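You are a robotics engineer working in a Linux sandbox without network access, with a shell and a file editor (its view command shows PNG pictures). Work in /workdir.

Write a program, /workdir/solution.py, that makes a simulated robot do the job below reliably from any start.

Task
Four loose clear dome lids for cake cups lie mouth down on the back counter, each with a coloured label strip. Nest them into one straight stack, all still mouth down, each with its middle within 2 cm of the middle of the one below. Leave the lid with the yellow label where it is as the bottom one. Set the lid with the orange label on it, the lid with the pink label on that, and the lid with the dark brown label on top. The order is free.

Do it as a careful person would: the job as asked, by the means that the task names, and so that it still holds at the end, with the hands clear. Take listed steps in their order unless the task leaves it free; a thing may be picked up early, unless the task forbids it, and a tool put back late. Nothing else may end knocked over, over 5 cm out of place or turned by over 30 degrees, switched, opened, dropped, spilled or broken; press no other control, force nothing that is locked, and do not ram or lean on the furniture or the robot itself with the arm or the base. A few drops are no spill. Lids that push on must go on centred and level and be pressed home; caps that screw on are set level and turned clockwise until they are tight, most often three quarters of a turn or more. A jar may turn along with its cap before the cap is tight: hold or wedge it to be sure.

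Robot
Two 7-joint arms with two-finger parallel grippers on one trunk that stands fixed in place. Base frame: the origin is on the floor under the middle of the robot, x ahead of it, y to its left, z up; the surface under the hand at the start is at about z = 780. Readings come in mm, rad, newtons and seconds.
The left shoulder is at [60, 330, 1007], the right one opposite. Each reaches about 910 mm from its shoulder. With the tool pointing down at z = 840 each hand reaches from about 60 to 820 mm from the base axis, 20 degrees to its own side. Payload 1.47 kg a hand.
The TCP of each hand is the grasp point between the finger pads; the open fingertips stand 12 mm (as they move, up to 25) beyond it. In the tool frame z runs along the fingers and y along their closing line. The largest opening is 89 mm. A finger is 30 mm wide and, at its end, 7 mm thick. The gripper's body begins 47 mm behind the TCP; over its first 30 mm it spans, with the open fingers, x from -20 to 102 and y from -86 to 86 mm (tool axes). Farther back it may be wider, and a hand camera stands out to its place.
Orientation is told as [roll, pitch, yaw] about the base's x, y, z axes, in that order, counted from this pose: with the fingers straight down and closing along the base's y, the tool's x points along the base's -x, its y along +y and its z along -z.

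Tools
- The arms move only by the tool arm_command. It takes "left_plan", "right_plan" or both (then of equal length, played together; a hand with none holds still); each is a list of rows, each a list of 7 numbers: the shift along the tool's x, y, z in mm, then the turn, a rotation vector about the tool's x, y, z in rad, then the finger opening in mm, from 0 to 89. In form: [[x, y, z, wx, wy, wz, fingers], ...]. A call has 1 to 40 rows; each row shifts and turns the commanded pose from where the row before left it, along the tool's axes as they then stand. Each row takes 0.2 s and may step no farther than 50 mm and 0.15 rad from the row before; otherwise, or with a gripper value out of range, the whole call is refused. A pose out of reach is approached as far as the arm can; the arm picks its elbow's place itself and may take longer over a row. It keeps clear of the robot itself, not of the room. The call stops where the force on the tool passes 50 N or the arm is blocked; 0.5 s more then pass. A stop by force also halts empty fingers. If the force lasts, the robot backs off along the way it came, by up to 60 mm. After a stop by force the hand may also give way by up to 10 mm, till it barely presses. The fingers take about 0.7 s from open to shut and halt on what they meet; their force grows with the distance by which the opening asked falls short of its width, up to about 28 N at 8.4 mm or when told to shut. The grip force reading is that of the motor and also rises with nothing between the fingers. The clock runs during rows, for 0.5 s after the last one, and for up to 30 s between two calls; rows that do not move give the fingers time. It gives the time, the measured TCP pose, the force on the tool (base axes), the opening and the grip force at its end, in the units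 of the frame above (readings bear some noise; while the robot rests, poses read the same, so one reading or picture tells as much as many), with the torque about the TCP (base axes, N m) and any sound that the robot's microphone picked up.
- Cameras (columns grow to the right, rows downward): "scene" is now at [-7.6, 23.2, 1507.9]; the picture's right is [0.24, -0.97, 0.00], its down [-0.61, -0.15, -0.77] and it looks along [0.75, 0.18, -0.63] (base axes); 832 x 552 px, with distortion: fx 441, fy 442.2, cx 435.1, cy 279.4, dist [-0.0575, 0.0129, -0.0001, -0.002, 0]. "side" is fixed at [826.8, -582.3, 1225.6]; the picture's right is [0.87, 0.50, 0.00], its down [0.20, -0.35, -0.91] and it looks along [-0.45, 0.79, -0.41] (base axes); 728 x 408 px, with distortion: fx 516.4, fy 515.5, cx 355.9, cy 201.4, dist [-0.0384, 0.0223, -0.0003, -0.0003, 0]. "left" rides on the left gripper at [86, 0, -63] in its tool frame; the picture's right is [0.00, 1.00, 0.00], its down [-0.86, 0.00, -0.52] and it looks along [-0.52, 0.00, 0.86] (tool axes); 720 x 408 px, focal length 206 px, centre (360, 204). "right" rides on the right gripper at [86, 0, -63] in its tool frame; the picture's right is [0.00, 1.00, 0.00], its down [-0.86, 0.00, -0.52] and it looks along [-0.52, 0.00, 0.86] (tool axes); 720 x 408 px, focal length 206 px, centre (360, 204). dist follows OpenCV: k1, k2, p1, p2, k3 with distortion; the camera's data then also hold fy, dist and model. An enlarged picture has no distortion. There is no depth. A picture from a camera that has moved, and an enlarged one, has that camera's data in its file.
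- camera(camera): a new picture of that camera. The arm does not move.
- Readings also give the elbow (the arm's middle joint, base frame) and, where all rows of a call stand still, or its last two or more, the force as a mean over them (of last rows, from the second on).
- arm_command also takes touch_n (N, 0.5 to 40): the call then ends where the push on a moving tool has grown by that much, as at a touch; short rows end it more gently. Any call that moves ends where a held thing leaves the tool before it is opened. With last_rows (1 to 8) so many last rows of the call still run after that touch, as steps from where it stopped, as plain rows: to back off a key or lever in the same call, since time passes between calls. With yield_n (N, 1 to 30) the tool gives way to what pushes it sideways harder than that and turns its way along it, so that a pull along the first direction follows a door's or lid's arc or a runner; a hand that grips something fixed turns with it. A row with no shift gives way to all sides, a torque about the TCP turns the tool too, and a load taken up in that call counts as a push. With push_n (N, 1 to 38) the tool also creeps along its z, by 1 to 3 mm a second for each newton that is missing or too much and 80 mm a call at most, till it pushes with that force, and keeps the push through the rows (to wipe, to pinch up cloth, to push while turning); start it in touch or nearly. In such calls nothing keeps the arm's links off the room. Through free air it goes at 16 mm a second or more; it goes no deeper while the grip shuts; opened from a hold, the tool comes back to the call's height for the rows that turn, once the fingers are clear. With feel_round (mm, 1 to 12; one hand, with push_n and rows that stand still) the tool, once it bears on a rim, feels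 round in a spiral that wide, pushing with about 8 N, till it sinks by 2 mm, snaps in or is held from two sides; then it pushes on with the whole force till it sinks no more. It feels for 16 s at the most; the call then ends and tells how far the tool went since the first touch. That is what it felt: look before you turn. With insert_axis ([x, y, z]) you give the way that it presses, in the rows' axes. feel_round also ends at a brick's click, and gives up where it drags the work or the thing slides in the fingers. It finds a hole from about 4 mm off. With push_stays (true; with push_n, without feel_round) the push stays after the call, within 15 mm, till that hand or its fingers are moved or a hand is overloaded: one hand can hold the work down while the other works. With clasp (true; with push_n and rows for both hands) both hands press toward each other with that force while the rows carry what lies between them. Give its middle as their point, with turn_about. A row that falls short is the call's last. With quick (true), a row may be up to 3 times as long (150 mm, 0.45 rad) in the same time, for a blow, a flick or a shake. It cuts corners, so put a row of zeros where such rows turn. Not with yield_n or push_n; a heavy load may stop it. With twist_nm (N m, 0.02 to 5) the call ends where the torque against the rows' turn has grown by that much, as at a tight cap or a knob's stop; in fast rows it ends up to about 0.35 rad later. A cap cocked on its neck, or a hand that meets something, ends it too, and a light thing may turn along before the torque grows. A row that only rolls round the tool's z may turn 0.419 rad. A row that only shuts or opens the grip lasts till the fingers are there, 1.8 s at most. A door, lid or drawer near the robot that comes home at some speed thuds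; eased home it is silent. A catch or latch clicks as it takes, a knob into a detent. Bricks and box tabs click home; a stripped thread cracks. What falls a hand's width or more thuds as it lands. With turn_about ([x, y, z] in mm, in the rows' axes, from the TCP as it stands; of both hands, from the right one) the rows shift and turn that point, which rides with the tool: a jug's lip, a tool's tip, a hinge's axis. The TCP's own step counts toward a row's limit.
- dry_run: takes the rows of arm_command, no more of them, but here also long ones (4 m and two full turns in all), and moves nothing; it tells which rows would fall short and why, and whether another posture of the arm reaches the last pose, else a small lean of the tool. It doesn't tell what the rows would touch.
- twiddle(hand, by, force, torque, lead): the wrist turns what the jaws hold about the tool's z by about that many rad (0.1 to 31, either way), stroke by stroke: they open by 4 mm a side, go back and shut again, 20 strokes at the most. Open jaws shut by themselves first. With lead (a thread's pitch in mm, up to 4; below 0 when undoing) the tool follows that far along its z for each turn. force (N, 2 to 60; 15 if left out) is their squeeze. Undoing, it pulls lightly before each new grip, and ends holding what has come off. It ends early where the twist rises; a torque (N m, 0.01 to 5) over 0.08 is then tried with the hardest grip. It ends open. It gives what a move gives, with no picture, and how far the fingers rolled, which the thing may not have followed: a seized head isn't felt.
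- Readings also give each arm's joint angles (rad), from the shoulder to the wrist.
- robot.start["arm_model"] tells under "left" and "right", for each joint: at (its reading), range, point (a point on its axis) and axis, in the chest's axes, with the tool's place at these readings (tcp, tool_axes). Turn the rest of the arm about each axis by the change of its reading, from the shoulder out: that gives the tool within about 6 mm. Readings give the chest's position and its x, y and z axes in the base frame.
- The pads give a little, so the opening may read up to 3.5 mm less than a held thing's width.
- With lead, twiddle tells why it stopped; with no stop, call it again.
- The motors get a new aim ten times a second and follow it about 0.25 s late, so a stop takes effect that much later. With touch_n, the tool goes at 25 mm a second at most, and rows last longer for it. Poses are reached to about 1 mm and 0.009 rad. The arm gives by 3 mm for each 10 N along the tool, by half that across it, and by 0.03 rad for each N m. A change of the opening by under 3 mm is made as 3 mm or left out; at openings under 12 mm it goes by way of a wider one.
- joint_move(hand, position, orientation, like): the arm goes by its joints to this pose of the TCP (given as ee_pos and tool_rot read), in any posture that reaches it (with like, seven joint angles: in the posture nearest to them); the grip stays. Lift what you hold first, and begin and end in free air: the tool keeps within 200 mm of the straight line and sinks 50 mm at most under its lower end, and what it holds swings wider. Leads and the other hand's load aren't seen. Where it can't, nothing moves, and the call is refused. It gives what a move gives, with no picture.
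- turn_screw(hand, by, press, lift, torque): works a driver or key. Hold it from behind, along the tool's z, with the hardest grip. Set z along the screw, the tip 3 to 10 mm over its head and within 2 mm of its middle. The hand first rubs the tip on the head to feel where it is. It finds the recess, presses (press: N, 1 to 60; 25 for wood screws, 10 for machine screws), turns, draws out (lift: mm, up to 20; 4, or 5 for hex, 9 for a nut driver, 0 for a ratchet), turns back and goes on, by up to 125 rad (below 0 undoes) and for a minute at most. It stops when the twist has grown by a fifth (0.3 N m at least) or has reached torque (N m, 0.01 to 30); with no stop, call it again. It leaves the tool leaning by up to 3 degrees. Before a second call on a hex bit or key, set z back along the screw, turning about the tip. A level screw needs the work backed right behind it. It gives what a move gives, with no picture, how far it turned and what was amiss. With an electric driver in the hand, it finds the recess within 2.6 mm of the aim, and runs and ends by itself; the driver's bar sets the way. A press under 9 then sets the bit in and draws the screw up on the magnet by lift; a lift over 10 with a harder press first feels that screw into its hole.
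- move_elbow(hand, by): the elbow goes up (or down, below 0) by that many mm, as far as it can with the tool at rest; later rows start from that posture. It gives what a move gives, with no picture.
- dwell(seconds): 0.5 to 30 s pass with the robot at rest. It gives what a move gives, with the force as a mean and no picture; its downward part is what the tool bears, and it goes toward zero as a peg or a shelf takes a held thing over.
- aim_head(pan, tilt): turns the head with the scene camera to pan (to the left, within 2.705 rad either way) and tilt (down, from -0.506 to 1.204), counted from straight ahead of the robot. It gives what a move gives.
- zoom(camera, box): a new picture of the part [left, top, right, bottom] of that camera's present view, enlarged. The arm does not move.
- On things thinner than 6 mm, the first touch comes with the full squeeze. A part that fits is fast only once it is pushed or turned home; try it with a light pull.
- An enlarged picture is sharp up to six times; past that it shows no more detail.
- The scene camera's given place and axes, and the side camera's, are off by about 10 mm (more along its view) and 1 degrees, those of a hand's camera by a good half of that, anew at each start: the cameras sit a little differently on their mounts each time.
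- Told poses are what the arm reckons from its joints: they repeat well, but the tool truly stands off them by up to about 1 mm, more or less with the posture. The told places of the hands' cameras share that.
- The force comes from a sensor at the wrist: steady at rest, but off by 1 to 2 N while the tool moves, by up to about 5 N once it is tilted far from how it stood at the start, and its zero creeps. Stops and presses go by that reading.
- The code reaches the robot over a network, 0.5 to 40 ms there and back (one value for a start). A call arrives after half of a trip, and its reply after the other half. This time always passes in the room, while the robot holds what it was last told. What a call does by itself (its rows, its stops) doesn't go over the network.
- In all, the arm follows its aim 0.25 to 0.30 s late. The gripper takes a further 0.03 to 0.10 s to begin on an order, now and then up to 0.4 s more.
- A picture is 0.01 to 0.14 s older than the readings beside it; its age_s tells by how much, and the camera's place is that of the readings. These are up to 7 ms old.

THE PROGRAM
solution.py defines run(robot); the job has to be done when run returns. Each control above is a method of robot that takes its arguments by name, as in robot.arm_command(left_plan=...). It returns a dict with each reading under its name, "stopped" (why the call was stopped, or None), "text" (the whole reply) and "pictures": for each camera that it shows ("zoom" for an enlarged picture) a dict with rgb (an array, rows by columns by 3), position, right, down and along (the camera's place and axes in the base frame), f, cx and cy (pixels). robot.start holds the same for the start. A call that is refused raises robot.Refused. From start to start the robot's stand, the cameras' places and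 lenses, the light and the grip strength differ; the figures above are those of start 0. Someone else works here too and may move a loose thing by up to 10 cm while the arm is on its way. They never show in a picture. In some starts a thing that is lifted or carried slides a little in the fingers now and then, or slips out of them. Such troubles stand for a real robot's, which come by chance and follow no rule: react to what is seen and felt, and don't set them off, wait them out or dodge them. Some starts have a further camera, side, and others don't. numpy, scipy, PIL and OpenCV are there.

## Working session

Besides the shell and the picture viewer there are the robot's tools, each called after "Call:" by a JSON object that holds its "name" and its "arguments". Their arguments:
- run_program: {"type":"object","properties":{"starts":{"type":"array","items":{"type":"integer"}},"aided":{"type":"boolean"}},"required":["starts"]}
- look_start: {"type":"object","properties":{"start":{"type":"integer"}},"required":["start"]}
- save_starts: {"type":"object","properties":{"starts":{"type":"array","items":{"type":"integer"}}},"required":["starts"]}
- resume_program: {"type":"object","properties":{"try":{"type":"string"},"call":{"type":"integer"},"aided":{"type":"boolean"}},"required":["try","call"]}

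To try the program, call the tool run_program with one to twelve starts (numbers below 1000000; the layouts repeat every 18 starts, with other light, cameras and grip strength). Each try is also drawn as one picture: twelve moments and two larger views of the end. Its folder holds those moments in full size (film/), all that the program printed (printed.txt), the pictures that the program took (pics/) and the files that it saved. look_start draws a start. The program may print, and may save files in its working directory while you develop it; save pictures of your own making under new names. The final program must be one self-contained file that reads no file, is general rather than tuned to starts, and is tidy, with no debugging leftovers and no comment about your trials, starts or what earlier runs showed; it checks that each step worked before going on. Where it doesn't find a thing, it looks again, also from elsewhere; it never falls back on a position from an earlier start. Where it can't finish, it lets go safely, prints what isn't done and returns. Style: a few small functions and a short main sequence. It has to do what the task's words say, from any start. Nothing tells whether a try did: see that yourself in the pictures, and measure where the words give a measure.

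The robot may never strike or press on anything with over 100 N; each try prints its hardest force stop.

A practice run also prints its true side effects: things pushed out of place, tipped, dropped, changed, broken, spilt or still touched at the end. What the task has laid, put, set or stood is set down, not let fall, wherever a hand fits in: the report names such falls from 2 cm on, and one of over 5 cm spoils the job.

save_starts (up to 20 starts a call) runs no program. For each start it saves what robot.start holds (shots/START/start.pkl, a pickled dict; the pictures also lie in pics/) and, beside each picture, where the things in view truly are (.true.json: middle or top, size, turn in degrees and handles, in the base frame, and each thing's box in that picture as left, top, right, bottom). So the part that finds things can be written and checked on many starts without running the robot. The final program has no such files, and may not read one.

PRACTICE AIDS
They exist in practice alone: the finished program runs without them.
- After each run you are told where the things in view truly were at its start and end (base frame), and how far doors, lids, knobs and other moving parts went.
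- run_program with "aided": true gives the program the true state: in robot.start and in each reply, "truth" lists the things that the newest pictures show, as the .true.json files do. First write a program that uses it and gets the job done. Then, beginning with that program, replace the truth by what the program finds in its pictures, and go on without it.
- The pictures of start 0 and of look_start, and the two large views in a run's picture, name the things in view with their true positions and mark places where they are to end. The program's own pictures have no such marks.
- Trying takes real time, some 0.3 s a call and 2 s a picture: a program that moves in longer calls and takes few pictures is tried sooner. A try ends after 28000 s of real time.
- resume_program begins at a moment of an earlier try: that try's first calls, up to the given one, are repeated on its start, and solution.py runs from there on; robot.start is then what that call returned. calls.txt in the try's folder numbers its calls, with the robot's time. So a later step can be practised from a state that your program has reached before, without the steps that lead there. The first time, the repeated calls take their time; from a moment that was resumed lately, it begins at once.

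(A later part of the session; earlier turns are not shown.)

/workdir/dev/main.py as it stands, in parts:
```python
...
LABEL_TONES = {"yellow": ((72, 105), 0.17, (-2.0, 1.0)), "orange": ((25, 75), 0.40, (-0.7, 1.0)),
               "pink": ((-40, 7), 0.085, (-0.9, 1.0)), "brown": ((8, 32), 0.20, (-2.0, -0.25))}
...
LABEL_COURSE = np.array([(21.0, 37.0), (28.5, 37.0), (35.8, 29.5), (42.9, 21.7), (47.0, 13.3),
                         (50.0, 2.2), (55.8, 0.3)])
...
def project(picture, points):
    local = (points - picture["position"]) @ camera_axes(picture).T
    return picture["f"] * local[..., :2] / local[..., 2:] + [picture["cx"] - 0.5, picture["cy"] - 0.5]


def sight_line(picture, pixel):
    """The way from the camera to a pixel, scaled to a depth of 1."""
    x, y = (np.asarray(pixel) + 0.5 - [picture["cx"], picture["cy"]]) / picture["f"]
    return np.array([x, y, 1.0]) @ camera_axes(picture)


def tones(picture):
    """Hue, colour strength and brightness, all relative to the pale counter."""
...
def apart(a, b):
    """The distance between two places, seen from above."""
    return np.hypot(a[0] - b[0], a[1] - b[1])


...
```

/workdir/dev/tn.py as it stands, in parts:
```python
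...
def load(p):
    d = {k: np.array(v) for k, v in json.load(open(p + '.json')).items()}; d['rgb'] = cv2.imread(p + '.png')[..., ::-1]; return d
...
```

```bash
cd /workdir && cat > dev/fit6.py <<'E'
import sys, pickle, time, itertools; sys.path.insert(0,'dev')
import numpy as np, cv2
from scipy import ndimage, optimize
from scipy.spatial.transform import Rotation
import main as M
from main import project, sight_line, tones, LABEL_TONES, LABEL_COURSE, apart
def solid(mask, size):
    mask = cv2.morphologyEx(mask.astype(np.uint8), cv2.MORPH_CLOSE, cv2.getStructuringElement(cv2.MORPH_ELLIPSE,(size, size)))
    return ndimage.binary_opening(ndimage.binary_fill_holes(mask), np.ones((3, 3)))
def label_blobs(picture, colour):
    hue, strength, bright = tones(picture)
    (hue_from, hue_to), least, (darkest, lightest) = LABEL_TONES[colour]
    mask = (hue > hue_from) & (hue < hue_to) & (strength > least) & (bright > darkest) & (bright < lightest)
    index = ndimage.label(solid(mask,3))[0]
    bare = (strength < 0.15) & (bright > -0.8)
    for i in np.flatnonzero(np.bincount(index.ravel()) > 40)[1:]:
        blob = index == i
        distance = cv2.distanceTransform((~blob).astype(np.uint8), cv2.DIST_L2, 5)
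        if bare[(distance > 3) & (distance < 8)].mean() > 0.5:
            pure = blob & mask & (strength > 0.6 * np.percentile(strength[blob], 70))
            yield solid(blob & mask & ndimage.binary_dilation(pure, iterations=2), 7)
def axes(pose):
    return (Rotation.from_rotvec([pose[3], pose[4], 0]) * Rotation.from_rotvec([0,0,pose[5]])).as_matrix()
def strip(along, across):
    radius, height = (np.interp(along, range(len(LABEL_COURSE)), v) for v in LABEL_COURSE.T)
    return np.stack([-radius, M.LABEL_HALF_WIDTH*np.asarray(across), height], -1)
last=len(LABEL_COURSE)-1
OUT=strip(np.r_[np.tile(np.linspace(0.2, last - 0.2, 20), 2), [0] * 7, [last] * 7], np.r_[[-1] * 20, [1] * 20, np.tile(np.linspace(-0.7, 0.7, 7), 2)])
def overlap(picture, blob, pose):
    drawn = np.zeros(blob.shape, np.uint8)
    for i in range(last):
        corners = project(picture, strip([i, i, i + 1, i + 1], [-1, 1, 1, -1]) @ axes(pose).T + pose[:3])
        cv2.fillConvexPoly(drawn, np.round(corners * 16).astype(np.int32), 1, shift=4)
    return np.sum(blob & (drawn > 0)) / np.sum(blob | (drawn > 0))
def fit(views, middle, rim_z, wz, wt, bias=True):
    D=[]
    for p,blob in views:
        outside, inside = (cv2.distanceTransform(m.astype(np.uint8), cv2.DIST_L2, 5) for m in (~blob, blob))
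        D.append(np.where(blob, 0.5 - inside, outside - 0.5))
    def misfit(pose):
        pts = OUT @ axes(pose).T + pose[:3]
        gaps=[ndimage.map_coordinates(d, project(p,pts).T[::-1], order=1, mode="nearest")-pose[6] for (p,_),d in zip(views,D)]
        return np.r_[np.concatenate(gaps), wz*(pose[2]-rim_z), wt*pose[3:5], pose[6]*(1 if bias else 100)]
    guesses = [[middle[0] + 38 * np.cos(yaw), middle[1] + 38 * np.sin(yaw), rim_z, 0,0, yaw,0] for yaw in np.arange(-np.pi, np.pi, np.pi / 6)]
    poses = [optimize.least_squares(misfit, g, loss="soft_l1", x_scale=[1, 1, 1, .03,.03,0.03,1], max_nfev=40).x for g in guesses]
    sc=[np.mean([overlap(p,b,q) for p,b in views]) for q in poses]
    k=int(np.argmax(sc)); return poses[k], sc[k]
def find(pics, colour, near, radius, wz=0.02, wt=1.0, bias=True):
    C=[]
    for picture in pics:
        c=[]
        for blob in label_blobs(picture, colour):
            if not blob.any(): continue
            line = sight_line(picture, np.argwhere(blob).mean(axis=0)[::-1])
            depth = (near[2] + 22 - picture["position"][2]) / line[2]
            middle = picture["position"] + depth * line
            area = blob.sum() * (depth / picture["f"]) ** 2
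            if depth > 0 and 200 < area < 1900 and apart(middle, near) < radius + 50: c.append((picture,blob,middle))
        C.append(c)
    R=[fit([v[:2] for v in vs], np.mean([v[2] for v in vs],0), near[2], wz, wt, bias) for vs in itertools.product(*C)]
    return max(R,key=lambda r:r[1],default=None)
if __name__=='__main__':
  for s in (0,6,7):
    for v in pickle.load(open(f'runs/015_start{s}/views.pkl','rb')):
        t=v['truth'][v['colour']]; y=v['truth']['yellow']; c=np.array(t['centre'])
        near=np.r_[c[:2],780+13.5*v['level']]
        d=c[:2]-y['centre'][:2]
        print(s,v['colour'],'tilt',t['tilt'],'dir',round(np.degrees(np.arctan2(d[1],d[0]))),'d',round(np.hypot(*d)),'yaw',t['yaw']+90)
        for name,pics,b in (('two',v['pics'],True),('nob',v['pics'],False),('one',v['pics'][:1],False)):
            t0=time.process_time(); r=find(pics,v['colour'],near,100,bias=b)
            if r is None: print('   ',name,None); continue
            q,m=r; a=axes(q)[:,2]
            print('   ',name,'err',(q[:3]+18.5*a-c).round(1),'tilt',round(np.degrees(np.arccos(a[2])),1),'dir',round(np.degrees(np.arctan2(a[1],a[0]))),'yaw',round(np.degrees(q[5])),'b',q[6].round(1),'m',round(m,2),round(time.process_time()-t0,1))
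E
python3 dev/fit6.py
```

```text
0 orange tilt 13 dir -151 d 10 yaw -3.0
    two err [ 0.9  0.6 -0.9] tilt 12.8 dir -153 yaw -4 b -0.4 m 0.97 0.5
    nob err [ 1.   0.6 -1. ] tilt 12.4 dir -152 yaw -4 b -0.0 m 0.96 0.5
    one err [-1.2 -1.6  4.8] tilt 14.2 dir -155 yaw -5 b 0.0 m 0.95 0.4
0 orange tilt 13 dir -143 d 10 yaw -3.0
    two err [ 0.9  0.8 -1.8] tilt 12.3 dir -153 yaw -4 b -0.4 m 0.96 0.5
    nob err [ 0.9  0.6 -1.9] tilt 11.8 dir -153 yaw -4 b -0.0 m 0.96 0.6
    one err [-0.4  0.1  2.1] tilt 13.6 dir -152 yaw -3 b 0.0 m 0.96 0.5
0 orange tilt 2 dir 180 d 2 yaw 0.0
    two err [ 1.1  0.9 -3.6] tilt 0.7 dir -112 yaw 0 b -0.8 m 0.95 0.6
    nob err [ 1.1  0.9 -4.2] tilt 1.3 dir -25 yaw 1 b -0.0 m 0.95 0.5
    one err [-1.6 -1.2  4.4] tilt 2.8 dir -154 yaw 1 b 0.0 m 0.96 0.4
0 pink tilt 37 dir 44 d 39 yaw 25.0
    two err [0.7 2.  0.5] tilt 33.5 dir 44 yaw 22 b -0.8 m 0.91 0.6
    nob err [0.8 1.6 0.9] tilt 33.2 dir 45 yaw 22 b -0.0 m 0.91 0.6
    one err [-1.1 -0.6  9.6] tilt 27.9 dir 47 yaw 21 b 0.0 m 0.94 0.5
0 pink tilt 20 dir 49 d 98 yaw 31.0
    two err [ 0.6  0.8 -3. ] tilt 20.5 dir 46 yaw 31 b -0.7 m 0.95 0.6
    nob err [ 1.3 -0.5 -2.8] tilt 21.8 dir 50 yaw 29 b -0.0 m 0.94 0.6
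    one err [-2.5 -3.4  2.9] tilt 24.8 dir 50 yaw 29 b 0.0 m 0.94 0.5
0 pink tilt 20 dir 49 d 98 yaw 31.0
    two err [ 0.3  1.1 -2.2] tilt 20.2 dir 47 yaw 31 b -0.7 m 0.95 0.6
    nob err [ 1.3 -0.6 -1.6] tilt 21.1 dir 52 yaw 29 b -0.0 m 0.95 0.7
    one err [-2.5 -1.8  5.4] tilt 20.6 dir 51 yaw 30 b 0.0 m 0.94 0.4
0 pink tilt 20 dir 49 d 98 yaw 31.0
    two err [ 0.4  1.2 -3.2] tilt 20.5 dir 45 yaw 31 b -0.8 m 0.94 0.5
    nob err [ 1.3 -0.5 -2.9] tilt 21.5 dir 50 yaw 29 b -0.0 m 0.94 0.4
    one err [-2.3 -1.9  5.4] tilt 19.8 dir 52 yaw 30 b 0.0 m 0.94 0.4
6 orange tilt 23 dir 66 d 20 yaw -1.0
    two err [ 0.5 -0.6 -1.7] tilt 24.6 dir 62 yaw -4 b -0.5 m 0.95 0.4
    nob err [ 0.6  0.6 -2. ] tilt 23.3 dir 61 yaw -3 b -0.0 m 0.95 0.4
    one err [ 13.7  16.9 -18.2] tilt 8.0 dir 62 yaw 3 b -0.0 m 0.77 0.3
6 orange tilt 5 dir 20 d 55 yaw -43.0
    two err [-0.4 -1.  -0.8] tilt 6.1 dir 22 yaw -45 b -0.2 m 0.86 0.5
    nob err [-0.1 -0.7 -0.8] tilt 5.7 dir 18 yaw -44 b -0.0 m 0.85 0.6
    one err [ 41.8  34.3 -33.7] tilt 32.3 dir -144 yaw -33 b 0.0 m 0.63 0.4
6 orange tilt 2 dir 26 d 74 yaw -34.0
    two err [ 0.5  0.8 -1.2] tilt 1.7 dir 14 yaw -34 b 0.0 m 0.85 0.4
    nob err [ 0.5  0.7 -1.1] tilt 1.8 dir 17 yaw -34 b -0.0 m 0.85 0.5
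    one err [ 29.7  27.2 -16.2] tilt 37.1 dir -145 yaw -22 b -0.0 m 0.64 0.4
6 orange tilt 20 dir 163 d 17 yaw -5.0
    two err [ 1.3 -0.   0.3] tilt 20.1 dir 158 yaw -5 b 0.1 m 0.84 0.5
    nob err [ 1.3 -0.5  0.4] tilt 20.4 dir 157 yaw -6 b 0.0 m 0.85 0.5
    one err [ -8.9  47.4 -24.6] tilt 28.0 dir -68 yaw 67 b 0.0 m 0.53 0.3
6 orange tilt 20 dir 163 d 17 yaw -5.0
    two err [ 1.8 -0.  -1.1] tilt 20.1 dir 157 yaw -5 b -0.1 m 0.84 0.4
    nob err [ 1.9  0.4 -1.3] tilt 19.8 dir 158 yaw -5 b -0.0 m 0.84 0.5
    one err [ -5.6 -20.3  -5.7] tilt 32.8 dir 113 yaw -51 b -0.0 m 0.32 0.4
6 orange tilt 12 dir 156 d 10 yaw -6.0
    two err [ 2.   0.1 -1.8] tilt 11.6 dir 147 yaw -6 b -0.4 m 0.88 0.5
    nob err [ 2.   0.5 -2. ] tilt 11.1 dir 147 yaw -5 b -0.0 m 0.88 0.5
    one err [ 0.7 -0.6  1.6] tilt 11.9 dir 152 yaw -5 b 0.0 m 0.79 0.3
6 orange tilt 12 dir 156 d 10 yaw -6.0
    two err [ 1.8  0.4 -1.6] tilt 11.6 dir 147 yaw -6 b -0.4 m 0.88 0.5
    nob err [ 1.9  0.7 -1.7] tilt 11.2 dir 147 yaw -5 b -0.0 m 0.88 0.5
    one err [ 0.1 -1.3  2.3] tilt 12.4 dir 149 yaw -6 b 0.0 m 0.79 0.4
7 orange tilt 24 dir 45 d 47 yaw 10.0
    two err [-0.1 -2.1 -2.2] tilt 25.9 dir 51 yaw 6 b -0.6 m 0.93 0.4
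    nob err [-0.4 -1.1 -2.5] tilt 25.2 dir 49 yaw 8 b -0.0 m 0.93 0.4
    one err [-2.6 -4.3  5.5] tilt 22.1 dir 56 yaw 6 b 0.0 m 0.93 0.3
7 orange tilt 15 dir 41 d 92 yaw 13.0
    two err [-0.2 -1.1 -2.3] tilt 16.5 dir 37 yaw 12 b -0.3 m 0.94 0.4
    nob err [-0.1 -1.7 -2. ] tilt 16.6 dir 38 yaw 11 b -0.0 m 0.93 0.5
    one err [-2.7 -3.9 -0.4] tilt 20.5 dir 40 yaw 11 b 0.0 m 0.95 0.4
7 orange tilt 15 dir 41 d 92 yaw 13.0
    two err [ 0.5 -1.4 -2.7] tilt 16.5 dir 37 yaw 11 b -0.3 m 0.94 0.5
    nob err [ 0.7 -1.8 -2.7] tilt 17.1 dir 38 yaw 11 b -0.0 m 0.94 0.4
    one err [-1.9 -3.5 -1.5] tilt 21.1 dir 38 yaw 11 b 0.0 m 0.95 0.3
7 orange tilt 15 dir 41 d 92 yaw 13.0
    two err [ 0.7 -0.9 -3.3] tilt 16.4 dir 36 yaw 12 b -0.4 m 0.94 0.5
    nob err [ 0.7 -0.9 -3.1] tilt 16.5 dir 36 yaw 12 b -0.0 m 0.94 0.4
    one err [-2.3 -3.1 -1.1] tilt 20.2 dir 38 yaw 12 b 0.0 m 0.95 0.4
```

```bash
cd /workdir && cp dev/main.py dev/main_v1.py && cat > dev/main.py <<'E'
"""Nest four clear dome lids into one stack.

A lid is located by fitting the outline of its label strip to pictures. It is wider than the
jaws, so it is held by the low round boss on its top. Lengths are in mm, in the base frame.
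"""
from collections import namedtuple
from itertools import product

import cv2
import numpy as np
from scipy import ndimage, optimize
from scipy.spatial.transform import Rotation

ORDER = ("yellow", "orange", "pink", "brown")  # bottom to top
# Per label: hue range (degrees, 0 is red, 90 yellow), least strength, brightness range.
LABEL_TONES = {"yellow": ((72, 105), 0.17, (-2.0, 1.0)), "orange": ((25, 75), 0.40, (-0.7, 1.0)),
               "pink": ((-40, 7), 0.085, (-0.9, 1.0)), "brown": ((8, 32), 0.20, (-2.0, -0.25))}
# The label's course down the dome, as (distance from the lid's axis, height over its rim).
LABEL_COURSE = np.array([(21.0, 37.0), (28.5, 37.0), (35.8, 29.5), (42.9, 21.7), (47.0, 13.3),
                         (50.0, 2.2), (55.8, 0.3)])
LABEL_HALF_WIDTH = 7.1
LID_WIDTH, LID_HEIGHT = 111.0, 37.0
GRIP_HEIGHT = 32.5  # of the fingertips over the rim, at the foot of the boss
NEST_STEP = 13.5  # a nested lid stands this much above the one below it
SQUEEZE = np.array([1.02, 0.89, 1.0])  # how a lid gives between the fingers
COUNTER = np.array([570.0, 0.0, 780.0])  # the middle of the top in front of the robot

OPEN, FEEL, GRIP, LOOSE = 78.0, 40.0, 49.0, 55.0  # finger openings
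UP = np.array([0.0, 0.0, 1.0])
TOOL_DOWN = np.diag([-1.0, 1.0, -1.0])
FOLDED = [0.7, -0.7, -0.7, 2.4, -0.45, 1.35, -2.9]  # joint angles for waiting at the side
LEANING = [0.8, 0.45, -0.4, 1.8, 0.2, 1.0, -2.7]  # and for reaching far over the counter
LOOK_Z, HIGH_Z = 905.0, 950.0
CLOSE_BOX, WIDE_BOX = np.array([200, 80, 520, 261]), np.array([0, 0, 720, 408])  # of a hand camera

Lid = namedtuple("Lid", "pos axis match")  # pos: the middle of its rim


class Setback(Exception):
    """A step did not work out."""


def apart(a, b):
    """The distance between two places, seen from above."""
    return np.hypot(a[0] - b[0], a[1] - b[1])


def tilt(lid):
    return np.degrees(np.arccos(lid.axis[2]))


# ---------------------------------------------------------------- seeing

def camera_axes(picture):
    return np.array([picture["right"], picture["down"], picture["along"]])


def project(picture, points):
    local = (points - picture["position"]) @ camera_axes(picture).T
    return picture["f"] * local[..., :2] / local[..., 2:] + [picture["cx"] - 0.5, picture["cy"] - 0.5]


def sight_line(picture, pixel):
    """The way from the camera to a pixel, scaled to a depth of 1."""
    x, y = (np.asarray(pixel) + 0.5 - [picture["cx"], picture["cy"]]) / picture["f"]
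    return np.array([x, y, 1.0]) @ camera_axes(picture)


def tones(picture):
    """Hue, colour strength and brightness, all relative to the pale counter."""
    rgb = cv2.GaussianBlur(picture["rgb"].astype(np.float32), (0, 0), 1.0) + 8
    grey = rgb.mean(axis=2)
    counter = np.median(rgb[grey >= np.median(grey)], axis=0)
    red, green, blue = np.moveaxis(np.log(rgb / counter), 2, 0)
    return np.degrees(np.arctan2(green - blue, red - green)), np.hypot(green - blue, red - green), red


def solid(mask, gap):
    """A mask without specks, holes and narrow gaps."""
    disc = cv2.getStructuringElement(cv2.MORPH_ELLIPSE, (gap, gap))
    closed = cv2.morphologyEx(mask.astype(np.uint8), cv2.MORPH_CLOSE, disc)
    return ndimage.binary_opening(ndimage.binary_fill_holes(closed), np.ones((3, 3)))


def distance_to(mask):
    return cv2.distanceTransform((~mask).astype(np.uint8), cv2.DIST_L2, 5)


def label_blobs(picture, colour, near, radius):
    """The label-sized patches of a colour on bare ground, each with its rough place."""
    hue, strength, bright = tones(picture)
    (hue_from, hue_to), least, (darkest, lightest) = LABEL_TONES[colour]
    mask = (hue > hue_from) & (hue < hue_to) & (strength > least) & (bright > darkest) & (bright < lightest)
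    bare = (strength < 0.15) & (bright > -0.8)
    index = ndimage.label(solid(mask, 3))[0]
    for i in np.flatnonzero(np.bincount(index.ravel()) > 40)[1:]:
        blob = index == i
        line = sight_line(picture, np.argwhere(blob).mean(axis=0)[::-1])
        depth = (near[2] + 0.6 * LID_HEIGHT - picture["position"][2]) / line[2]
        middle = picture["position"] + depth * line
        area = blob.sum() * (depth / picture["f"]) ** 2
        if depth > 0 and 200 < area < 2200 and apart(middle, near) < radius + 50:
            if bare[np.abs(distance_to(blob) - 5.5) < 2.5].mean() > 0.5:
                # Labels that show through from below are paler than the one on top.
                pure = blob & mask & (strength > 0.6 * np.percentile(strength[blob], 70))
                yield picture, solid(blob & mask & (distance_to(pure) <= 2), 7), middle


def label_points(along, across):
    """Points of the label in the lid's own axes."""
    radius, height = (np.interp(along, range(len(LABEL_COURSE)), v) for v in LABEL_COURSE.T)
    return np.stack([-radius, LABEL_HALF_WIDTH * np.asarray(across), height], axis=-1)


def lid_turn(pose):
    """A pose is the rim's middle, the tilt about x and y, and the turn about the lid's axis."""
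    return cv2.Rodrigues(np.r_[pose[3:5], 0.0])[0] @ cv2.Rodrigues(pose[5] * UP)[0]


def fit_label(views, rim_z, shape):
    """The lid whose label best matches one blob per picture. One picture presumes it level at rim_z."""
    last = len(LABEL_COURSE) - 1
    outline = label_points(np.r_[np.tile(np.linspace(0.2, last - 0.2, 20), 2), [0] * 7, [last] * 7],
                           np.r_[[-1] * 20, [1] * 20, np.tile(np.linspace(-0.7, 0.7, 7), 2)])
    facets = np.array([label_points([i, i, i + 1, i + 1], [-1, 1, 1, -1]) for i in range(last)])
    edges = [np.where(blob, 0.5 - distance_to(~blob), distance_to(blob) - 0.5) for _, blob, _ in views]
    presumption = [0.1, 8.0, 8.0] if len(views) == 1 else [0.005, 0.3, 0.3]

    def pixels(picture, points, pose):
        return project(picture, points @ lid_turn(pose).T * shape + pose[:3])

    def misfit(pose):
        gaps = [ndimage.map_coordinates(edge, pixels(view[0], outline, pose).T[::-1], order=1, mode="nearest")
                for view, edge in zip(views, edges)]
        return np.concatenate(gaps + [(pose[2:5] - [rim_z, 0, 0]) * presumption] * 9)

    def overlap(picture, blob, pose):
        drawn = np.zeros(blob.shape, np.uint8)
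        for corners in pixels(picture, facets, pose):
            cv2.fillConvexPoly(drawn, np.round(corners * 16).astype(np.int32), 1, shift=4)
        return np.sum(blob & (drawn > 0)) / np.sum(blob | (drawn > 0))

    x, y, _ = np.mean([middle for _, _, middle in views], axis=0)
    lids = []
    for yaw in np.arange(8) * np.pi / 4:
        guess = [x + 38 * np.cos(yaw), y + 38 * np.sin(yaw), rim_z, 0, 0, yaw]
        pose = optimize.least_squares(misfit, guess, loss="soft_l1", x_scale=[1] * 3 + [0.03] * 3, max_nfev=30).x
        lids.append(Lid(pose[:3], lid_turn(pose)[:, 2], np.mean([overlap(p, b, pose) for p, b, _ in views])))
    return max(lids, key=lambda lid: lid.match - 0.3 * presumption[0] ** 2 * abs(lid.pos[2] - rim_z))


def find_lid(pictures, colour, near, radius, shape=1.0):
    """The lid with this label within radius of near, or None."""
    blobs = [list(label_blobs(picture, colour, near, radius)) for picture in pictures]
    lids = [fit_label(views, near[2], shape) for views in product(*blobs)]
    lids = [lid for lid in lids if lid.match > 0.7 and apart(lid.pos, near) < radius]
    return max(lids, key=lambda lid: lid.match, default=None)


def fingertip_pixels(picture):
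    """The middles of the dark fingertips that stand up from the picture's lower edge."""
    _, strength, bright = tones(picture)
    dark = ndimage.binary_opening((bright < -0.75) & (strength < 0.2), np.ones((9, 9)))
    index = ndimage.label(dark)[0]
    tips = []
    for i in set(index[-1]) - {0}:
        rows, columns = np.nonzero(index == i)
        tips.append((columns[rows < rows.min() + 10].mean(), rows.min() - 0.5))
    return sorted(tips)


# ---------------------------------------------------------------- moving

def finger_length(opening):
    """How far the fingertips stand beyond the TCP; they swing forward as they close."""
    return np.sqrt(55.0 ** 2 - (opening / 2 - 9.0) ** 2) - 29.5


class Hand:
    """One arm with its gripper and camera."""

    def __init__(self, robot, name):
        self.robot, self.name = robot, name
        self.side = 1 if name == "left" else -1
        self.shoulder = (60, 330 * self.side)
        self.reply = robot.start
        self.opening = OPEN
        self.camera_error = np.zeros(3)  # in the tool's axes

    def read(self, what):
        return np.array(self.reply[f"{self.name}_{what}"], float)

    @property
    def pos(self):
        return self.read("ee_pos")

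    @property
    def axes(self):
        return Rotation.from_euler("xyz", self.read("tool_rot")).as_matrix() @ TOOL_DOWN

    def at(self, z):
        return np.r_[self.pos[:2], z]

    def play(self, rows, **options):
        """Run these rows and tell whether they were stopped."""
        for first in range(0, len(rows), 40):
            self.reply = self.robot.arm_command(**{f"{self.name}_plan": rows[first:first + 40]}, **options)
            if self.reply["stopped"]:
                return True
        return False

    def rows(self, places, step, axes):
        """Rows that lead straight from place to place, turning the tool to axes on the last leg."""
        rows = []
        for leg, shift in enumerate(np.diff([self.pos, *places], axis=0), 1):
            turn = Rotation.from_matrix(self.axes.T @ axes).as_rotvec() * (leg == len(places))
            count = int(max(np.linalg.norm(shift) / step, np.linalg.norm(turn) / 0.12)) + 1
            for i in range(count):
                frame = self.axes @ Rotation.from_rotvec(turn * i / count).as_matrix()
                rows.append(np.r_[shift @ frame / count, turn / count, self.opening].tolist())
        return rows

    def move(self, *places, step=40.0, axes=TOOL_DOWN):
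        if self.play(self.rows(places, step, axes)) or np.linalg.norm(self.pos - places[-1]) > 5:
            raise Setback(f"the {self.name} hand's move ended early: {self.reply['stopped'] or 'out of reach'}")

    def probe(self, place):
        """Go slowly toward a place and tell whether something was touched on the way."""
        return self.play(self.rows([place], 1.5, self.axes), touch_n=2.0)

    def set_fingers(self, opening):
        self.opening = opening
        for _ in range(2):
            if not self.play([[0, 0, 0, 0, 0, 0, opening]]):
                return

    def rise(self, z):
        if self.pos[2] < z - 5:
            self.move(self.at(z), step=20.0, axes=self.axes)

    def swing(self, place, posture):
        """Go to a place in the air, in a chosen posture of the arm."""
        if np.linalg.norm(self.pos - place) < 5:
            return
        self.rise(HIGH_Z)
        try:
            self.reply = self.robot.joint_move(hand=self.name, position=place, orientation=[0, 0, 0], like=posture)
        except self.robot.Refused:
            self.move(place)

    def park(self):
        self.swing([380, 400 * self.side, 1000], FOLDED)

    def enter(self):
        self.swing([530, 100 * self.side, HIGH_Z], LEANING)

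    def picture(self, box):
        picture = self.robot.zoom(camera=self.name, box=[int(v) for v in box])["pictures"]["zoom"]
        picture["position"] = picture["position"] + self.axes @ self.camera_error
        return picture

    def calibrate(self):
        """Find where the hand camera truly sits from where it sees the fingertips."""
        for x, y in ((480, 130), (450, 230), (500, 30), (420, 130)):
            self.move([x, y * self.side, LOOK_Z])
            picture = self.picture([250, 160, 470, 285])
            tips = fingertip_pixels(picture)
            if len(tips) == 2 and abs(tips[0][1] - tips[1][1]) < 18:
                opening = self.read("opening")
                lines = np.array([sight_line(picture, tip) for tip in tips])
                depth = (opening + 8.0) / np.linalg.norm(lines[1] - lines[0])
                seen = picture["position"] + depth * lines.mean(axis=0)
                error = [15.0, 0.0, finger_length(opening) - 1.0] - (seen - self.pos) @ self.axes
                if np.linalg.norm(error) < 30:
                    self.camera_error += error
                    return
        raise Setback(f"the {self.name} camera does not show the fingertips clearly")


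# ---------------------------------------------------------------- the job

def overviews(robot, hands):
    """Pictures of the counter: from the head, then from each hand in several places."""
    for hand in hands:
        hand.park()
    robot.aim_head(pan=0.0, tilt=0.88)
    head = robot.start["pictures"]["scene"]
    size = np.array(head["rgb"].shape[1::-1])
    half = size * min(0.58 * head["f"] / size[0], 0.5)
    yield robot.zoom(camera="scene", box=np.r_[size / 2 - half, size / 2 + half].astype(int).tolist())["pictures"]["zoom"]
    for hand in hands:
        hand.enter()
        for x, y in ((480, 100), (640, 100), (520, 300)):
            hand.move([x, y * hand.side, HIGH_Z])
            yield hand.picture(WIDE_BOX)
        hand.park()


def search(robot, hands, colour, rim_z):
    """Roughly where a lid is."""
    for picture in overviews(robot, hands):
        lid = find_lid([picture], colour, np.r_[COUNTER[:2], rim_z], 450)
        if lid:
            return np.r_[lid.pos[:2], rim_z]
    raise Setback(f"the {colour} lid is nowhere to be seen")


def examine(hand, colour, place):
    """Measure a lid from two sides, following it if it is not quite at this place."""
    hand.rise(LOOK_Z)
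    box = CLOSE_BOX
    for _ in range(5):
        pictures = []
        for side in (-hand.side, hand.side):
            hand.move([place[0], place[1] + 35 * side, LOOK_Z])
            pictures.append(hand.picture(box))
        lid = find_lid(pictures, colour, place, 200)
        if lid and box is CLOSE_BOX and apart(lid.pos, place) < 30:
            return lid
        if not lid and box is WIDE_BOX:
            break
        place, box = (lid.pos, CLOSE_BOX) if lid else (place, WIDE_BOX)
    raise Setback(f"the {colour} lid is not where it was")


def feel_height(hand, lid):
    """Touch the top of a lid on the counter, and correct the lid's and the camera's height by that."""
    touch = lid.pos + UP * (LID_HEIGHT + finger_length(FEEL))
    hand.move(touch + 20 * UP)
    hand.opening = FEEL
    hand.move(touch + 8 * UP, step=5.0)
    touched = hand.probe(touch - 10 * UP)
    error = UP * (hand.pos[2] - touch[2])
    hand.move(hand.pos + 3 * UP)
    hand.set_fingers(OPEN)
    if not touched:
        raise Setback("no lid is felt under the fingers")
    hand.camera_error += error @ hand.axes
    return lid._replace(pos=lid.pos + error)


HOLD = GRIP_HEIGHT + finger_length(54)  # from the rim of a held lid to the TCP


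def set_on(hand, level, stack):
    """Carry the held lid to the stack, check both from beside it, and lower the lid onto its seat."""
    clear = UP * (LID_HEIGHT + 8)
    side = np.sign(hand.pos[1] - stack[1])
    beside = stack + [0, side * (LID_WIDTH + 10), HOLD] + clear
    hand.move(hand.at(beside[2]), beside, step=30.0)
    picture = hand.picture(CLOSE_BOX - side * np.array([100, 0, 100, 0]))
    held = find_lid([picture], ORDER[level], hand.pos - HOLD * UP, 12, SQUEEZE)
    if not held or abs(hand.pos[2] - held.pos[2] - HOLD) > 7:
        raise Setback(f"the {ORDER[level]} lid is not firmly in the fingers")
    if not find_lid([picture], ORDER[level - 1], stack, 9):
        raise Setback("the stack is not where it was")
    target = stack + np.r_[(hand.pos - held.pos)[:2], HOLD]
    seat = target + NEST_STEP * UP
    hand.move(target + clear, target + clear, seat + 15 * UP, step=35.0)
    hand.set_fingers(LOOSE)  # a squeezed lid is too narrow to go over the one below
    hand.probe(seat + 7 * UP)
    hand.set_fingers(OPEN)
E
cat > dev/eval1.py <<'E'
import sys,time; sys.path.insert(0,'dev')
import pickle, glob, numpy as np
import main as M
from multiprocessing import Pool
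E=[]
for f in sorted(glob.glob('runs/01[12]_start*/finds.pkl')):
    for i,e in enumerate(pickle.load(open(f,'rb'))):
        e['id']=f[5:-10]+f':{i}'; E.append(e)
def go(k):
    e=E[k]; t0=time.process_time()
    lid=M.find_lid([e['pic']],e['colour'],*e['args'])
    return lid,time.process_time()-t0
if __name__=='__main__':
    R=Pool().map(go,range(len(E)))
    G={}
    for e,(lid,dt) in zip(E,R):
        t=e['truth']
        if t is None: continue
        side=abs(e['pic']['position'][1]-t[1])>70
        kind='scene' if e['args'][1]>400 else 'held' if len(e['args'])>2 else 'side' if side else 'top'
        if t[4]>2 or lid is None:
            print(e['id'],kind,e['colour'],t,None if lid is None else ((lid.pos-t[:3]).round(1),round(M.tilt(lid)),round(lid.match,2)), 'old',e['got'] is not None); continue
        G.setdefault((kind,e['colour']),[]).append(np.r_[lid.pos-t[:3],M.tilt(lid),lid.match,dt])
    for k,v in sorted(G.items()):
        v=np.array(v); print(k,len(v),'mean',v.mean(0).round(2),'maxabs',abs(v[:,:4]).max(0).round(1),'minm',v[:,4].min().round(2))
E
nproc; python3 dev/eval1.py
```

```text
2
011_start3:1 scene orange (565.0, 259.0, 780.0, -1.0, 0) None old True
011_start3:12 scene pink (560.0, 42.0, 810.0, -4.0, 16) (array([ 28.7, -26.5, -27.3]), 6, np.float64(0.91)) old True
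011_start3:13 top pink (560.0, 42.0, 810.0, -4.0, 16) (array([ 2.4,  2.1, -2.6]), 15, np.float64(0.96)) old True
011_start3:14 held pink (560.0, 42.0, 810.0, -4.0, 16) (array([ 0.4,  1.2, 15.2]), 19, np.float64(0.96)) old True
011_start3:15 scene pink (560.0, 42.0, 810.0, -4.0, 16) (array([ 28.3, -26.4, -27.4]), 6, np.float64(0.92)) old True
011_start3:16 top pink (560.0, 42.0, 810.0, -4.0, 16) (array([ 2.4,  3. , -0.3]), 16, np.float64(0.96)) old True
011_start3:17 held pink (560.0, 42.0, 810.0, -4.0, 15) (array([ 0.2,  1.2, 15.4]), 19, np.float64(0.96)) old True
011_start3:18 scene pink (560.0, 42.0, 810.0, -4.0, 15) (array([ 27.3, -28.8, -26. ]), 4, np.float64(0.91)) old True
011_start3:19 top pink (560.0, 42.0, 810.0, -4.0, 15) (array([2.3, 2.9, 0.4]), 15, np.float64(0.96)) old True
011_start3:20 held pink (560.0, 41.0, 810.0, -4.0, 13) None old True
011_start3:21 scene pink (560.0, 41.0, 810.0, -4.0, 13) (array([ 29.7, -23.3, -26.8]), 6, np.float64(0.92)) old True
011_start3:22 top pink (560.0, 41.0, 810.0, -4.0, 13) (array([2. , 3.4, 0.2]), 14, np.float64(0.97)) old True
011_start3:23 held pink (560.0, 41.0, 810.0, -4.0, 12) (array([ 0.4, -0.2, 13.3]), 16, np.float64(0.96)) old True
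012_start11:6 scene orange (555.0, 29.0, 801.0, 17.0, 23) (array([  9.1,   4.3, -23.3]), 8, np.float64(0.84)) old True
012_start11:7 top orange (555.0, 29.0, 801.0, 17.0, 23) None old True
012_start11:8 held orange (555.0, 27.0, 799.0, 10.0, 23) None old False
012_start11:9 scene orange (555.0, 27.0, 799.0, 10.0, 23) (array([ 14. ,   8.5, -20.8]), 16, np.float64(0.84)) old True
012_start11:10 top orange (555.0, 27.0, 799.0, 10.0, 23) (array([ 7.6,  2.6, -0.4]), 22, np.float64(0.82)) old True
012_start11:11 held orange (555.0, 26.0, 799.0, 10.0, 23) None old False
012_start5:8 scene orange (538.0, 36.0, 799.0, -7.0, 23) (array([ -3.5,   4.5, -17.7]), 12, np.float64(0.86)) old True
012_start5:9 top orange (538.0, 36.0, 799.0, -7.0, 23) (array([ 2.8, -8. , -4.3]), 23, np.float64(0.96)) old True
012_start5:10 held orange (539.0, 38.0, 799.0, -8.0, 23) (array([ 0.7, -4.2, 11. ]), 24, np.float64(0.95)) old False
('held', 'brown') 26 mean [ 0.92  0.34 -3.    1.87  0.97  0.23] maxabs [2.9 2.  5.3 4.1] minm 0.96
('held', 'orange') 32 mean [ 0.66 -0.07 -0.8   1.28  0.97  0.23] maxabs [2.5 1.6 4.3 3.6] minm 0.95
('held', 'pink') 30 mean [-0.31  0.17  1.51  1.35  0.97  0.23] maxabs [4.  2.1 6.9 3. ] minm 0.96
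('scene', 'brown') 14 mean [ 4.24 -1.47 -2.3   3.1   0.8   0.23] maxabs [25.8 15.8  4.5  7. ] minm 0.75
('scene', 'orange') 16 mean [-0.04  3.2   0.56  3.67  0.92  0.25] maxabs [19.8 20.5  2.7 31.8] minm 0.87
('scene', 'pink') 17 mean [ 1.43 -2.26 -0.11  2.64  0.9   0.25] maxabs [18.2 23.8  3.5  9.7] minm 0.77
('scene', 'yellow') 16 mean [-0.4  -0.37  0.79  1.67  0.94  0.25] maxabs [18.  19.8  2.3  3.5] minm 0.85
('side', 'orange') 14 mean [-0.77 -1.16  0.9   0.96  0.9   0.23] maxabs [4.5 3.8 3.8 1.8] minm 0.73
('side', 'pink') 13 mean [0.18 1.35 0.52 1.62 0.94 0.24] maxabs [ 5.2 14.1 11.6 11.3] minm 0.86
('side', 'yellow') 16 mean [0.89 0.1  0.93 1.03 0.96 0.24] maxabs [2.8 2.3 2.2 1.8] minm 0.95
('top', 'brown') 27 mean [ 0.56  0.14 -4.04  2.49  0.96  0.22] maxabs [2.8 1.9 8.9 5.8] minm 0.95
('top', 'orange') 31 mean [ 0.06  0.06 -1.1   1.42  0.97  0.23] maxabs [2.5 1.5 4.7 4.4] minm 0.96
('top', 'pink') 30 mean [-0.56  0.14  1.2   1.43  0.97  0.22] maxabs [4.3 2.5 5.6 3.7] minm 0.84
```

```bash
cd /workdir && tail -30 dev/main.py && sed -i 's/presumption = \[0.1, 8.0, 8.0\]/presumption = [0.1, 100.0, 100.0]/' dev/main.py && python3 dev/eval1.py
```

```text
    error = UP * (hand.pos[2] - touch[2])
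    hand.move(hand.pos + 3 * UP)
    hand.set_fingers(OPEN)
    if not touched:
        raise Setback("no lid is felt under the fingers")
    hand.camera_error += error @ hand.axes
    return lid._replace(pos=lid.pos + error)


HOLD = GRIP_HEIGHT + finger_length(54)  # from the rim of a held lid to the TCP


def set_on(hand, level, stack):
    """Carry the held lid to the stack, check both from beside it, and lower the lid onto its seat."""
    clear = UP * (LID_HEIGHT + 8)
    side = np.sign(hand.pos[1] - stack[1])
    beside = stack + [0, side * (LID_WIDTH + 10), HOLD] + clear
    hand.move(hand.at(beside[2]), beside, step=30.0)
    picture = hand.picture(CLOSE_BOX - side * np.array([100, 0, 100, 0]))
    held = find_lid([picture], ORDER[level], hand.pos - HOLD * UP, 12, SQUEEZE)
    if not held or abs(hand.pos[2] - held.pos[2] - HOLD) > 7:
        raise Setback(f"the {ORDER[level]} lid is not firmly in the fingers")
    if not find_lid([picture], ORDER[level - 1], stack, 9):
        raise Setback("the stack is not where it was")
    target = stack + np.r_[(hand.pos - held.pos)[:2], HOLD]
    seat = target + NEST_STEP * UP
    hand.move(target + clear, target + clear, seat + 15 * UP, step=35.0)
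    hand.set_fingers(LOOSE)  # a squeezed lid is too narrow to go over the one below
    hand.probe(seat + 7 * UP)
    hand.set_fingers(OPEN)
011_start3:1 scene orange (565.0, 259.0, 780.0, -1.0, 0) None old True
011_start3:12 scene pink (560.0, 42.0, 810.0, -4.0, 16) (array([ 25.3, -37.7, -25.6]), 0, np.float64(0.87)) old True
011_start3:13 top pink (560.0, 42.0, 810.0, -4.0, 16) (array([ -2.3, -16.6,  -7.7]), 0, np.float64(0.86)) old True
011_start3:14 held pink (560.0, 42.0, 810.0, -4.0, 16) (array([ -2.8, -16.3,  -6. ]), 0, np.float64(0.84)) old True
011_start3:15 scene pink (560.0, 42.0, 810.0, -4.0, 16) (array([ 28.3, -33.2, -26.9]), 0, np.float64(0.89)) old True
011_start3:16 top pink (560.0, 42.0, 810.0, -4.0, 16) (array([ -0.9, -16. ,  -8.8]), 0, np.float64(0.86)) old True
011_start3:17 held pink (560.0, 42.0, 810.0, -4.0, 15) (array([ -3.3, -15.6,  -5.6]), 0, np.float64(0.85)) old True
011_start3:18 scene pink (560.0, 42.0, 810.0, -4.0, 15) (array([ 28.2, -32.5, -26.4]), 0, np.float64(0.9)) old True
011_start3:19 top pink (560.0, 42.0, 810.0, -4.0, 15) (array([ -1.7, -15.5,  -8. ]), 0, np.float64(0.87)) old True
011_start3:20 held pink (560.0, 41.0, 810.0, -4.0, 13) (array([ -2.5, -13.6,  -3.8]), 0, np.float64(0.86)) old True
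011_start3:21 scene pink (560.0, 41.0, 810.0, -4.0, 13) (array([ 29.5, -30.2, -26.4]), 0, np.float64(0.89)) old True
011_start3:22 top pink (560.0, 41.0, 810.0, -4.0, 13) (array([ -1.3, -13.4,  -6.6]), 0, np.float64(0.89)) old True
011_start3:23 held pink (560.0, 41.0, 810.0, -4.0, 12) (array([ -2.4, -13.1,  -2.1]), 0, np.float64(0.87)) old True
012_start11:6 scene orange (555.0, 29.0, 801.0, 17.0, 23) (array([  4.3,  -2.9, -24.7]), 0, np.float64(0.8)) old True
012_start11:7 top orange (555.0, 29.0, 801.0, 17.0, 23) None old True
012_start11:8 held orange (555.0, 27.0, 799.0, 10.0, 23) None old False
012_start11:9 scene orange (555.0, 27.0, 799.0, 10.0, 23) (array([  4.7,   0.3, -24.8]), 0, np.float64(0.75)) old True
012_start11:10 top orange (555.0, 27.0, 799.0, 10.0, 23) None old True
012_start11:11 held orange (555.0, 26.0, 799.0, 10.0, 23) None old False
012_start14:1 scene orange (538.0, 207.0, 780.0, 0.0, 0) None old True
012_start5:8 scene orange (538.0, 36.0, 799.0, -7.0, 23) (array([ -7.3,  19.6, -17.2]), 0, np.float64(0.83)) old True
012_start5:9 top orange (538.0, 36.0, 799.0, -7.0, 23) (array([ -0.1,  21.9, -14.1]), 0, np.float64(0.8)) old True
012_start5:10 held orange (539.0, 38.0, 799.0, -8.0, 23) None old False
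('held', 'brown') 26 mean [ 1.    0.07 -1.29  0.09  0.96  0.25] maxabs [3.  1.2 2.6 0.1] minm 0.94
('held', 'orange') 32 mean [ 0.68 -0.21 -0.45  0.06  0.97  0.25] maxabs [2.5 1.5 2.1 0.2] minm 0.94
('held', 'pink') 30 mean [-0.3  -0.15  0.54  0.06  0.97  0.25] maxabs [4.  1.8 4.6 0.1] minm 0.96
('scene', 'brown') 14 mean [ 2.96  1.55 -2.94  0.02  0.79  0.26] maxabs [25.4 17.   6.8  0. ] minm 0.72
('scene', 'orange') 15 mean [-1.12  1.4   0.77  0.02  0.92  0.27] maxabs [19.2 18.1  3.5  0. ] minm 0.85
('scene', 'pink') 17 mean [ 0.85 -1.33 -0.6   0.02  0.89  0.29] maxabs [19.3 23.2  7.7  0.1] minm 0.72
('scene', 'yellow') 16 mean [-0.22 -0.49  0.83  0.02  0.94  0.26] maxabs [19.1 20.2  3.4  0. ] minm 0.85
('side', 'orange') 14 mean [-0.78 -2.08  1.4   0.1   0.9   0.26] maxabs [4.6 3.2 4.1 0.3] minm 0.73
('side', 'pink') 13 mean [0.08 1.24 0.17 0.13 0.94 0.26] maxabs [ 3.3 11.8 12.5  0.4] minm 0.84
('side', 'yellow') 16 mean [0.84 0.28 0.38 0.1  0.96 0.26] maxabs [2.8 2.  1.7 0.2] minm 0.95
('top', 'brown') 27 mean [ 0.62  0.23 -1.1   0.11  0.95  0.25] maxabs [2.8 1.5 3.  0.3] minm 0.93
('top', 'orange') 31 mean [0.07 0.15 0.02 0.07 0.96 0.24] maxabs [2.6 1.3 2.3 0.3] minm 0.94
('top', 'pink') 30 mean [-0.52 -0.05  0.63  0.06  0.97  0.25] maxabs [4.3 1.8 3.9 0.1] minm 0.83
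```

```bash
cd /workdir && cat > dev/dbg.py <<'E'
import sys, pickle, numpy as np, cv2
sys.path.insert(0,'dev')
import main as M
from PIL import Image
def dbg(e):
    out=[]
    for pic in e.get('pics') or [e['pic']]:
        rgb=pic['rgb'].copy()
        hue,st,br=M.tones(pic)
        (h0,h1),least,(d,l)=M.LABEL_TONES[e['colour']]
        mask=(hue>h0)&(hue<h1)&(st>least)&(br>d)&(br<l)
        v=rgb.copy(); v[mask]=(0,255,0)
        for _,b,_ in M.label_blobs(pic,e['colour'],e['args'][0],e['args'][1]): v[b]=(0,0,255)
        t=e['truth']
        c=M.project(pic,np.array(t[:3])+[-30,0,20]).astype(int) if t is not None else np.array([360,200])
        w=50 if e['args'][1]>400 else 150
        for im in (rgb,v):
            im=cv2.copyMakeBorder(im,600,600,600,600,cv2.BORDER_CONSTANT)[c[1]+600-w:c[1]+600+w,c[0]+600-w:c[0]+600+w]
            out.append(cv2.resize(im,(300,300),interpolation=cv2.INTER_NEAREST))
    return out
if __name__=='__main__':
    ims=[]
    for a in sys.argv[1:]:
        r,i=a.split(':'); ims+=dbg(pickle.load(open(f'runs/{r}/finds.pkl','rb'))[int(i)])
    while len(ims)%4: ims.append(ims[0]*0)
    Image.fromarray(np.vstack([np.hstack(ims[i:i+4]) for i in range(0,len(ims),4)])).save('/tmp/dbg.png')
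E
python3 dev/dbg.py 011_start3:1 012_start14:1 012_start11:7 012_start11:6 012_start8:13 012_start9:2 2>&1 | tail -3
```

```text
(no output)
```

View /tmp/dbg.png

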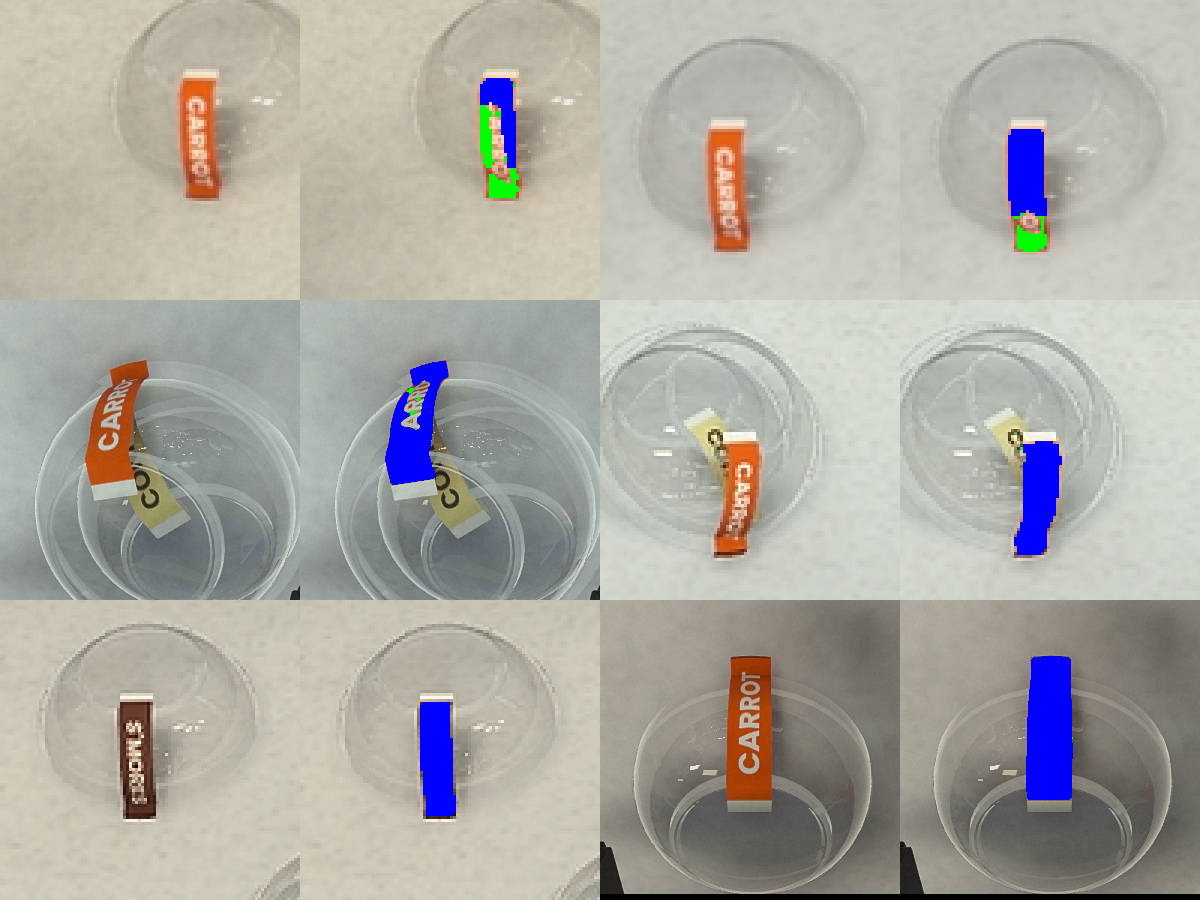

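```bash
cd /workdir && python3 - <<'E'
s=open('dev/main.py').read()
s=s.replace('''def solid(mask, gap):
    """A mask without specks, holes and narrow gaps."""
    disc = cv2.getStructuringElement(cv2.MORPH_ELLIPSE, (gap, gap))
    closed = cv2.morphologyEx(mask.astype(np.uint8), cv2.MORPH_CLOSE, disc)
''','''def solid(mask):
    """A mask without specks, and without the holes and gaps that letters leave."""
    specks_gone = cv2.morphologyEx(mask.astype(np.uint8), cv2.MORPH_OPEN, np.ones((2, 2)))
    closed = cv2.morphologyEx(specks_gone, cv2.MORPH_CLOSE, cv2.getStructuringElement(cv2.MORPH_ELLIPSE, (9, 9)))
''').replace('solid(mask, 3)','solid(mask)').replace('<= 2), 7)','<= 2))').replace('(8, 32), 0.20','(8, 32), 0.14')
s=s.replace('''    specks_gone = cv2.morphologyEx(mask.astype(np.uint8), cv2.MORPH_OPEN, np.ones((2, 2)))
    closed = cv2.morphologyEx(specks_gone, cv2''','''    specks_gone = ndimage.binary_opening(mask, np.ones((2, 2))).astype(np.uint8)
    closed = cv2.morphologyEx(specks_gone, cv2''')
open('dev/main.py','w').write(s)
E
python3 dev/eval1.py | grep -v "^011_start3:[12][0-9]"
```

```text
012_start11:6 scene orange (555.0, 29.0, 801.0, 17.0, 23) (array([  4.3,  -2.9, -24.7]), 0, np.float64(0.8)) old True
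012_start11:7 top orange (555.0, 29.0, 801.0, 17.0, 23) None old True
012_start11:8 held orange (555.0, 27.0, 799.0, 10.0, 23) None old False
012_start11:9 scene orange (555.0, 27.0, 799.0, 10.0, 23) (array([  4.7,   0.3, -24.8]), 0, np.float64(0.75)) old True
012_start11:10 top orange (555.0, 27.0, 799.0, 10.0, 23) None old True
012_start11:11 held orange (555.0, 26.0, 799.0, 10.0, 23) None old False
012_start5:8 scene orange (538.0, 36.0, 799.0, -7.0, 23) (array([ -7.3,  19.6, -17.2]), 0, np.float64(0.83)) old True
012_start5:9 top orange (538.0, 36.0, 799.0, -7.0, 23) (array([ -0.3,  22.3, -14.1]), 0, np.float64(0.8)) old True
012_start5:10 held orange (539.0, 38.0, 799.0, -8.0, 23) None old False
('held', 'brown') 26 mean [ 0.62  0.04 -0.54  0.06  0.97  0.25] maxabs [2.6 1.2 1.9 0.1] minm 0.95
('held', 'orange') 32 mean [ 0.68 -0.21 -0.45  0.06  0.97  0.25] maxabs [2.5 1.5 2.1 0.2] minm 0.94
('held', 'pink') 30 mean [-0.31 -0.15  0.54  0.06  0.97  0.25] maxabs [3.9 1.8 4.6 0.1] minm 0.96
('scene', 'brown') 14 mean [ 0.9   1.37 -0.76  0.01  0.87  0.27] maxabs [23.9 16.5  4.7  0. ] minm 0.79
('scene', 'orange') 17 mean [-0.53  0.53  0.68  0.02  0.92  0.28] maxabs [19.2 18.1  3.5  0. ] minm 0.85
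('scene', 'pink') 17 mean [ 0.86 -1.28 -0.6   0.02  0.9   0.28] maxabs [19.3 23.2  7.7  0.1] minm 0.72
('scene', 'yellow') 16 mean [-0.22 -0.51  0.84  0.02  0.94  0.27] maxabs [19.2 20.2  3.4  0. ] minm 0.85
('side', 'orange') 14 mean [-0.95 -2.42  1.8   0.11  0.93  0.26] maxabs [4.5 3.4 4.  0.3] minm 0.77
('side', 'pink') 13 mean [-0.03  1.48  0.38  0.11  0.93  0.25] maxabs [ 3.   9.8 10.5  0.4] minm 0.83
('side', 'yellow') 16 mean [0.83 0.3  0.41 0.11 0.96 0.25] maxabs [2.8 2.3 1.6 0.3] minm 0.95
('top', 'brown') 27 mean [ 0.27  0.21 -0.14  0.08  0.96  0.24] maxabs [2.4 1.3 1.8 0.3] minm 0.93
('top', 'orange') 31 mean [0.07 0.15 0.02 0.07 0.96 0.25] maxabs [2.6 1.3 2.3 0.3] minm 0.94
('top', 'pink') 30 mean [-0.53 -0.04  0.64  0.06  0.97  0.25] maxabs [4.3 1.8 3.9 0.1] minm 0.85
```

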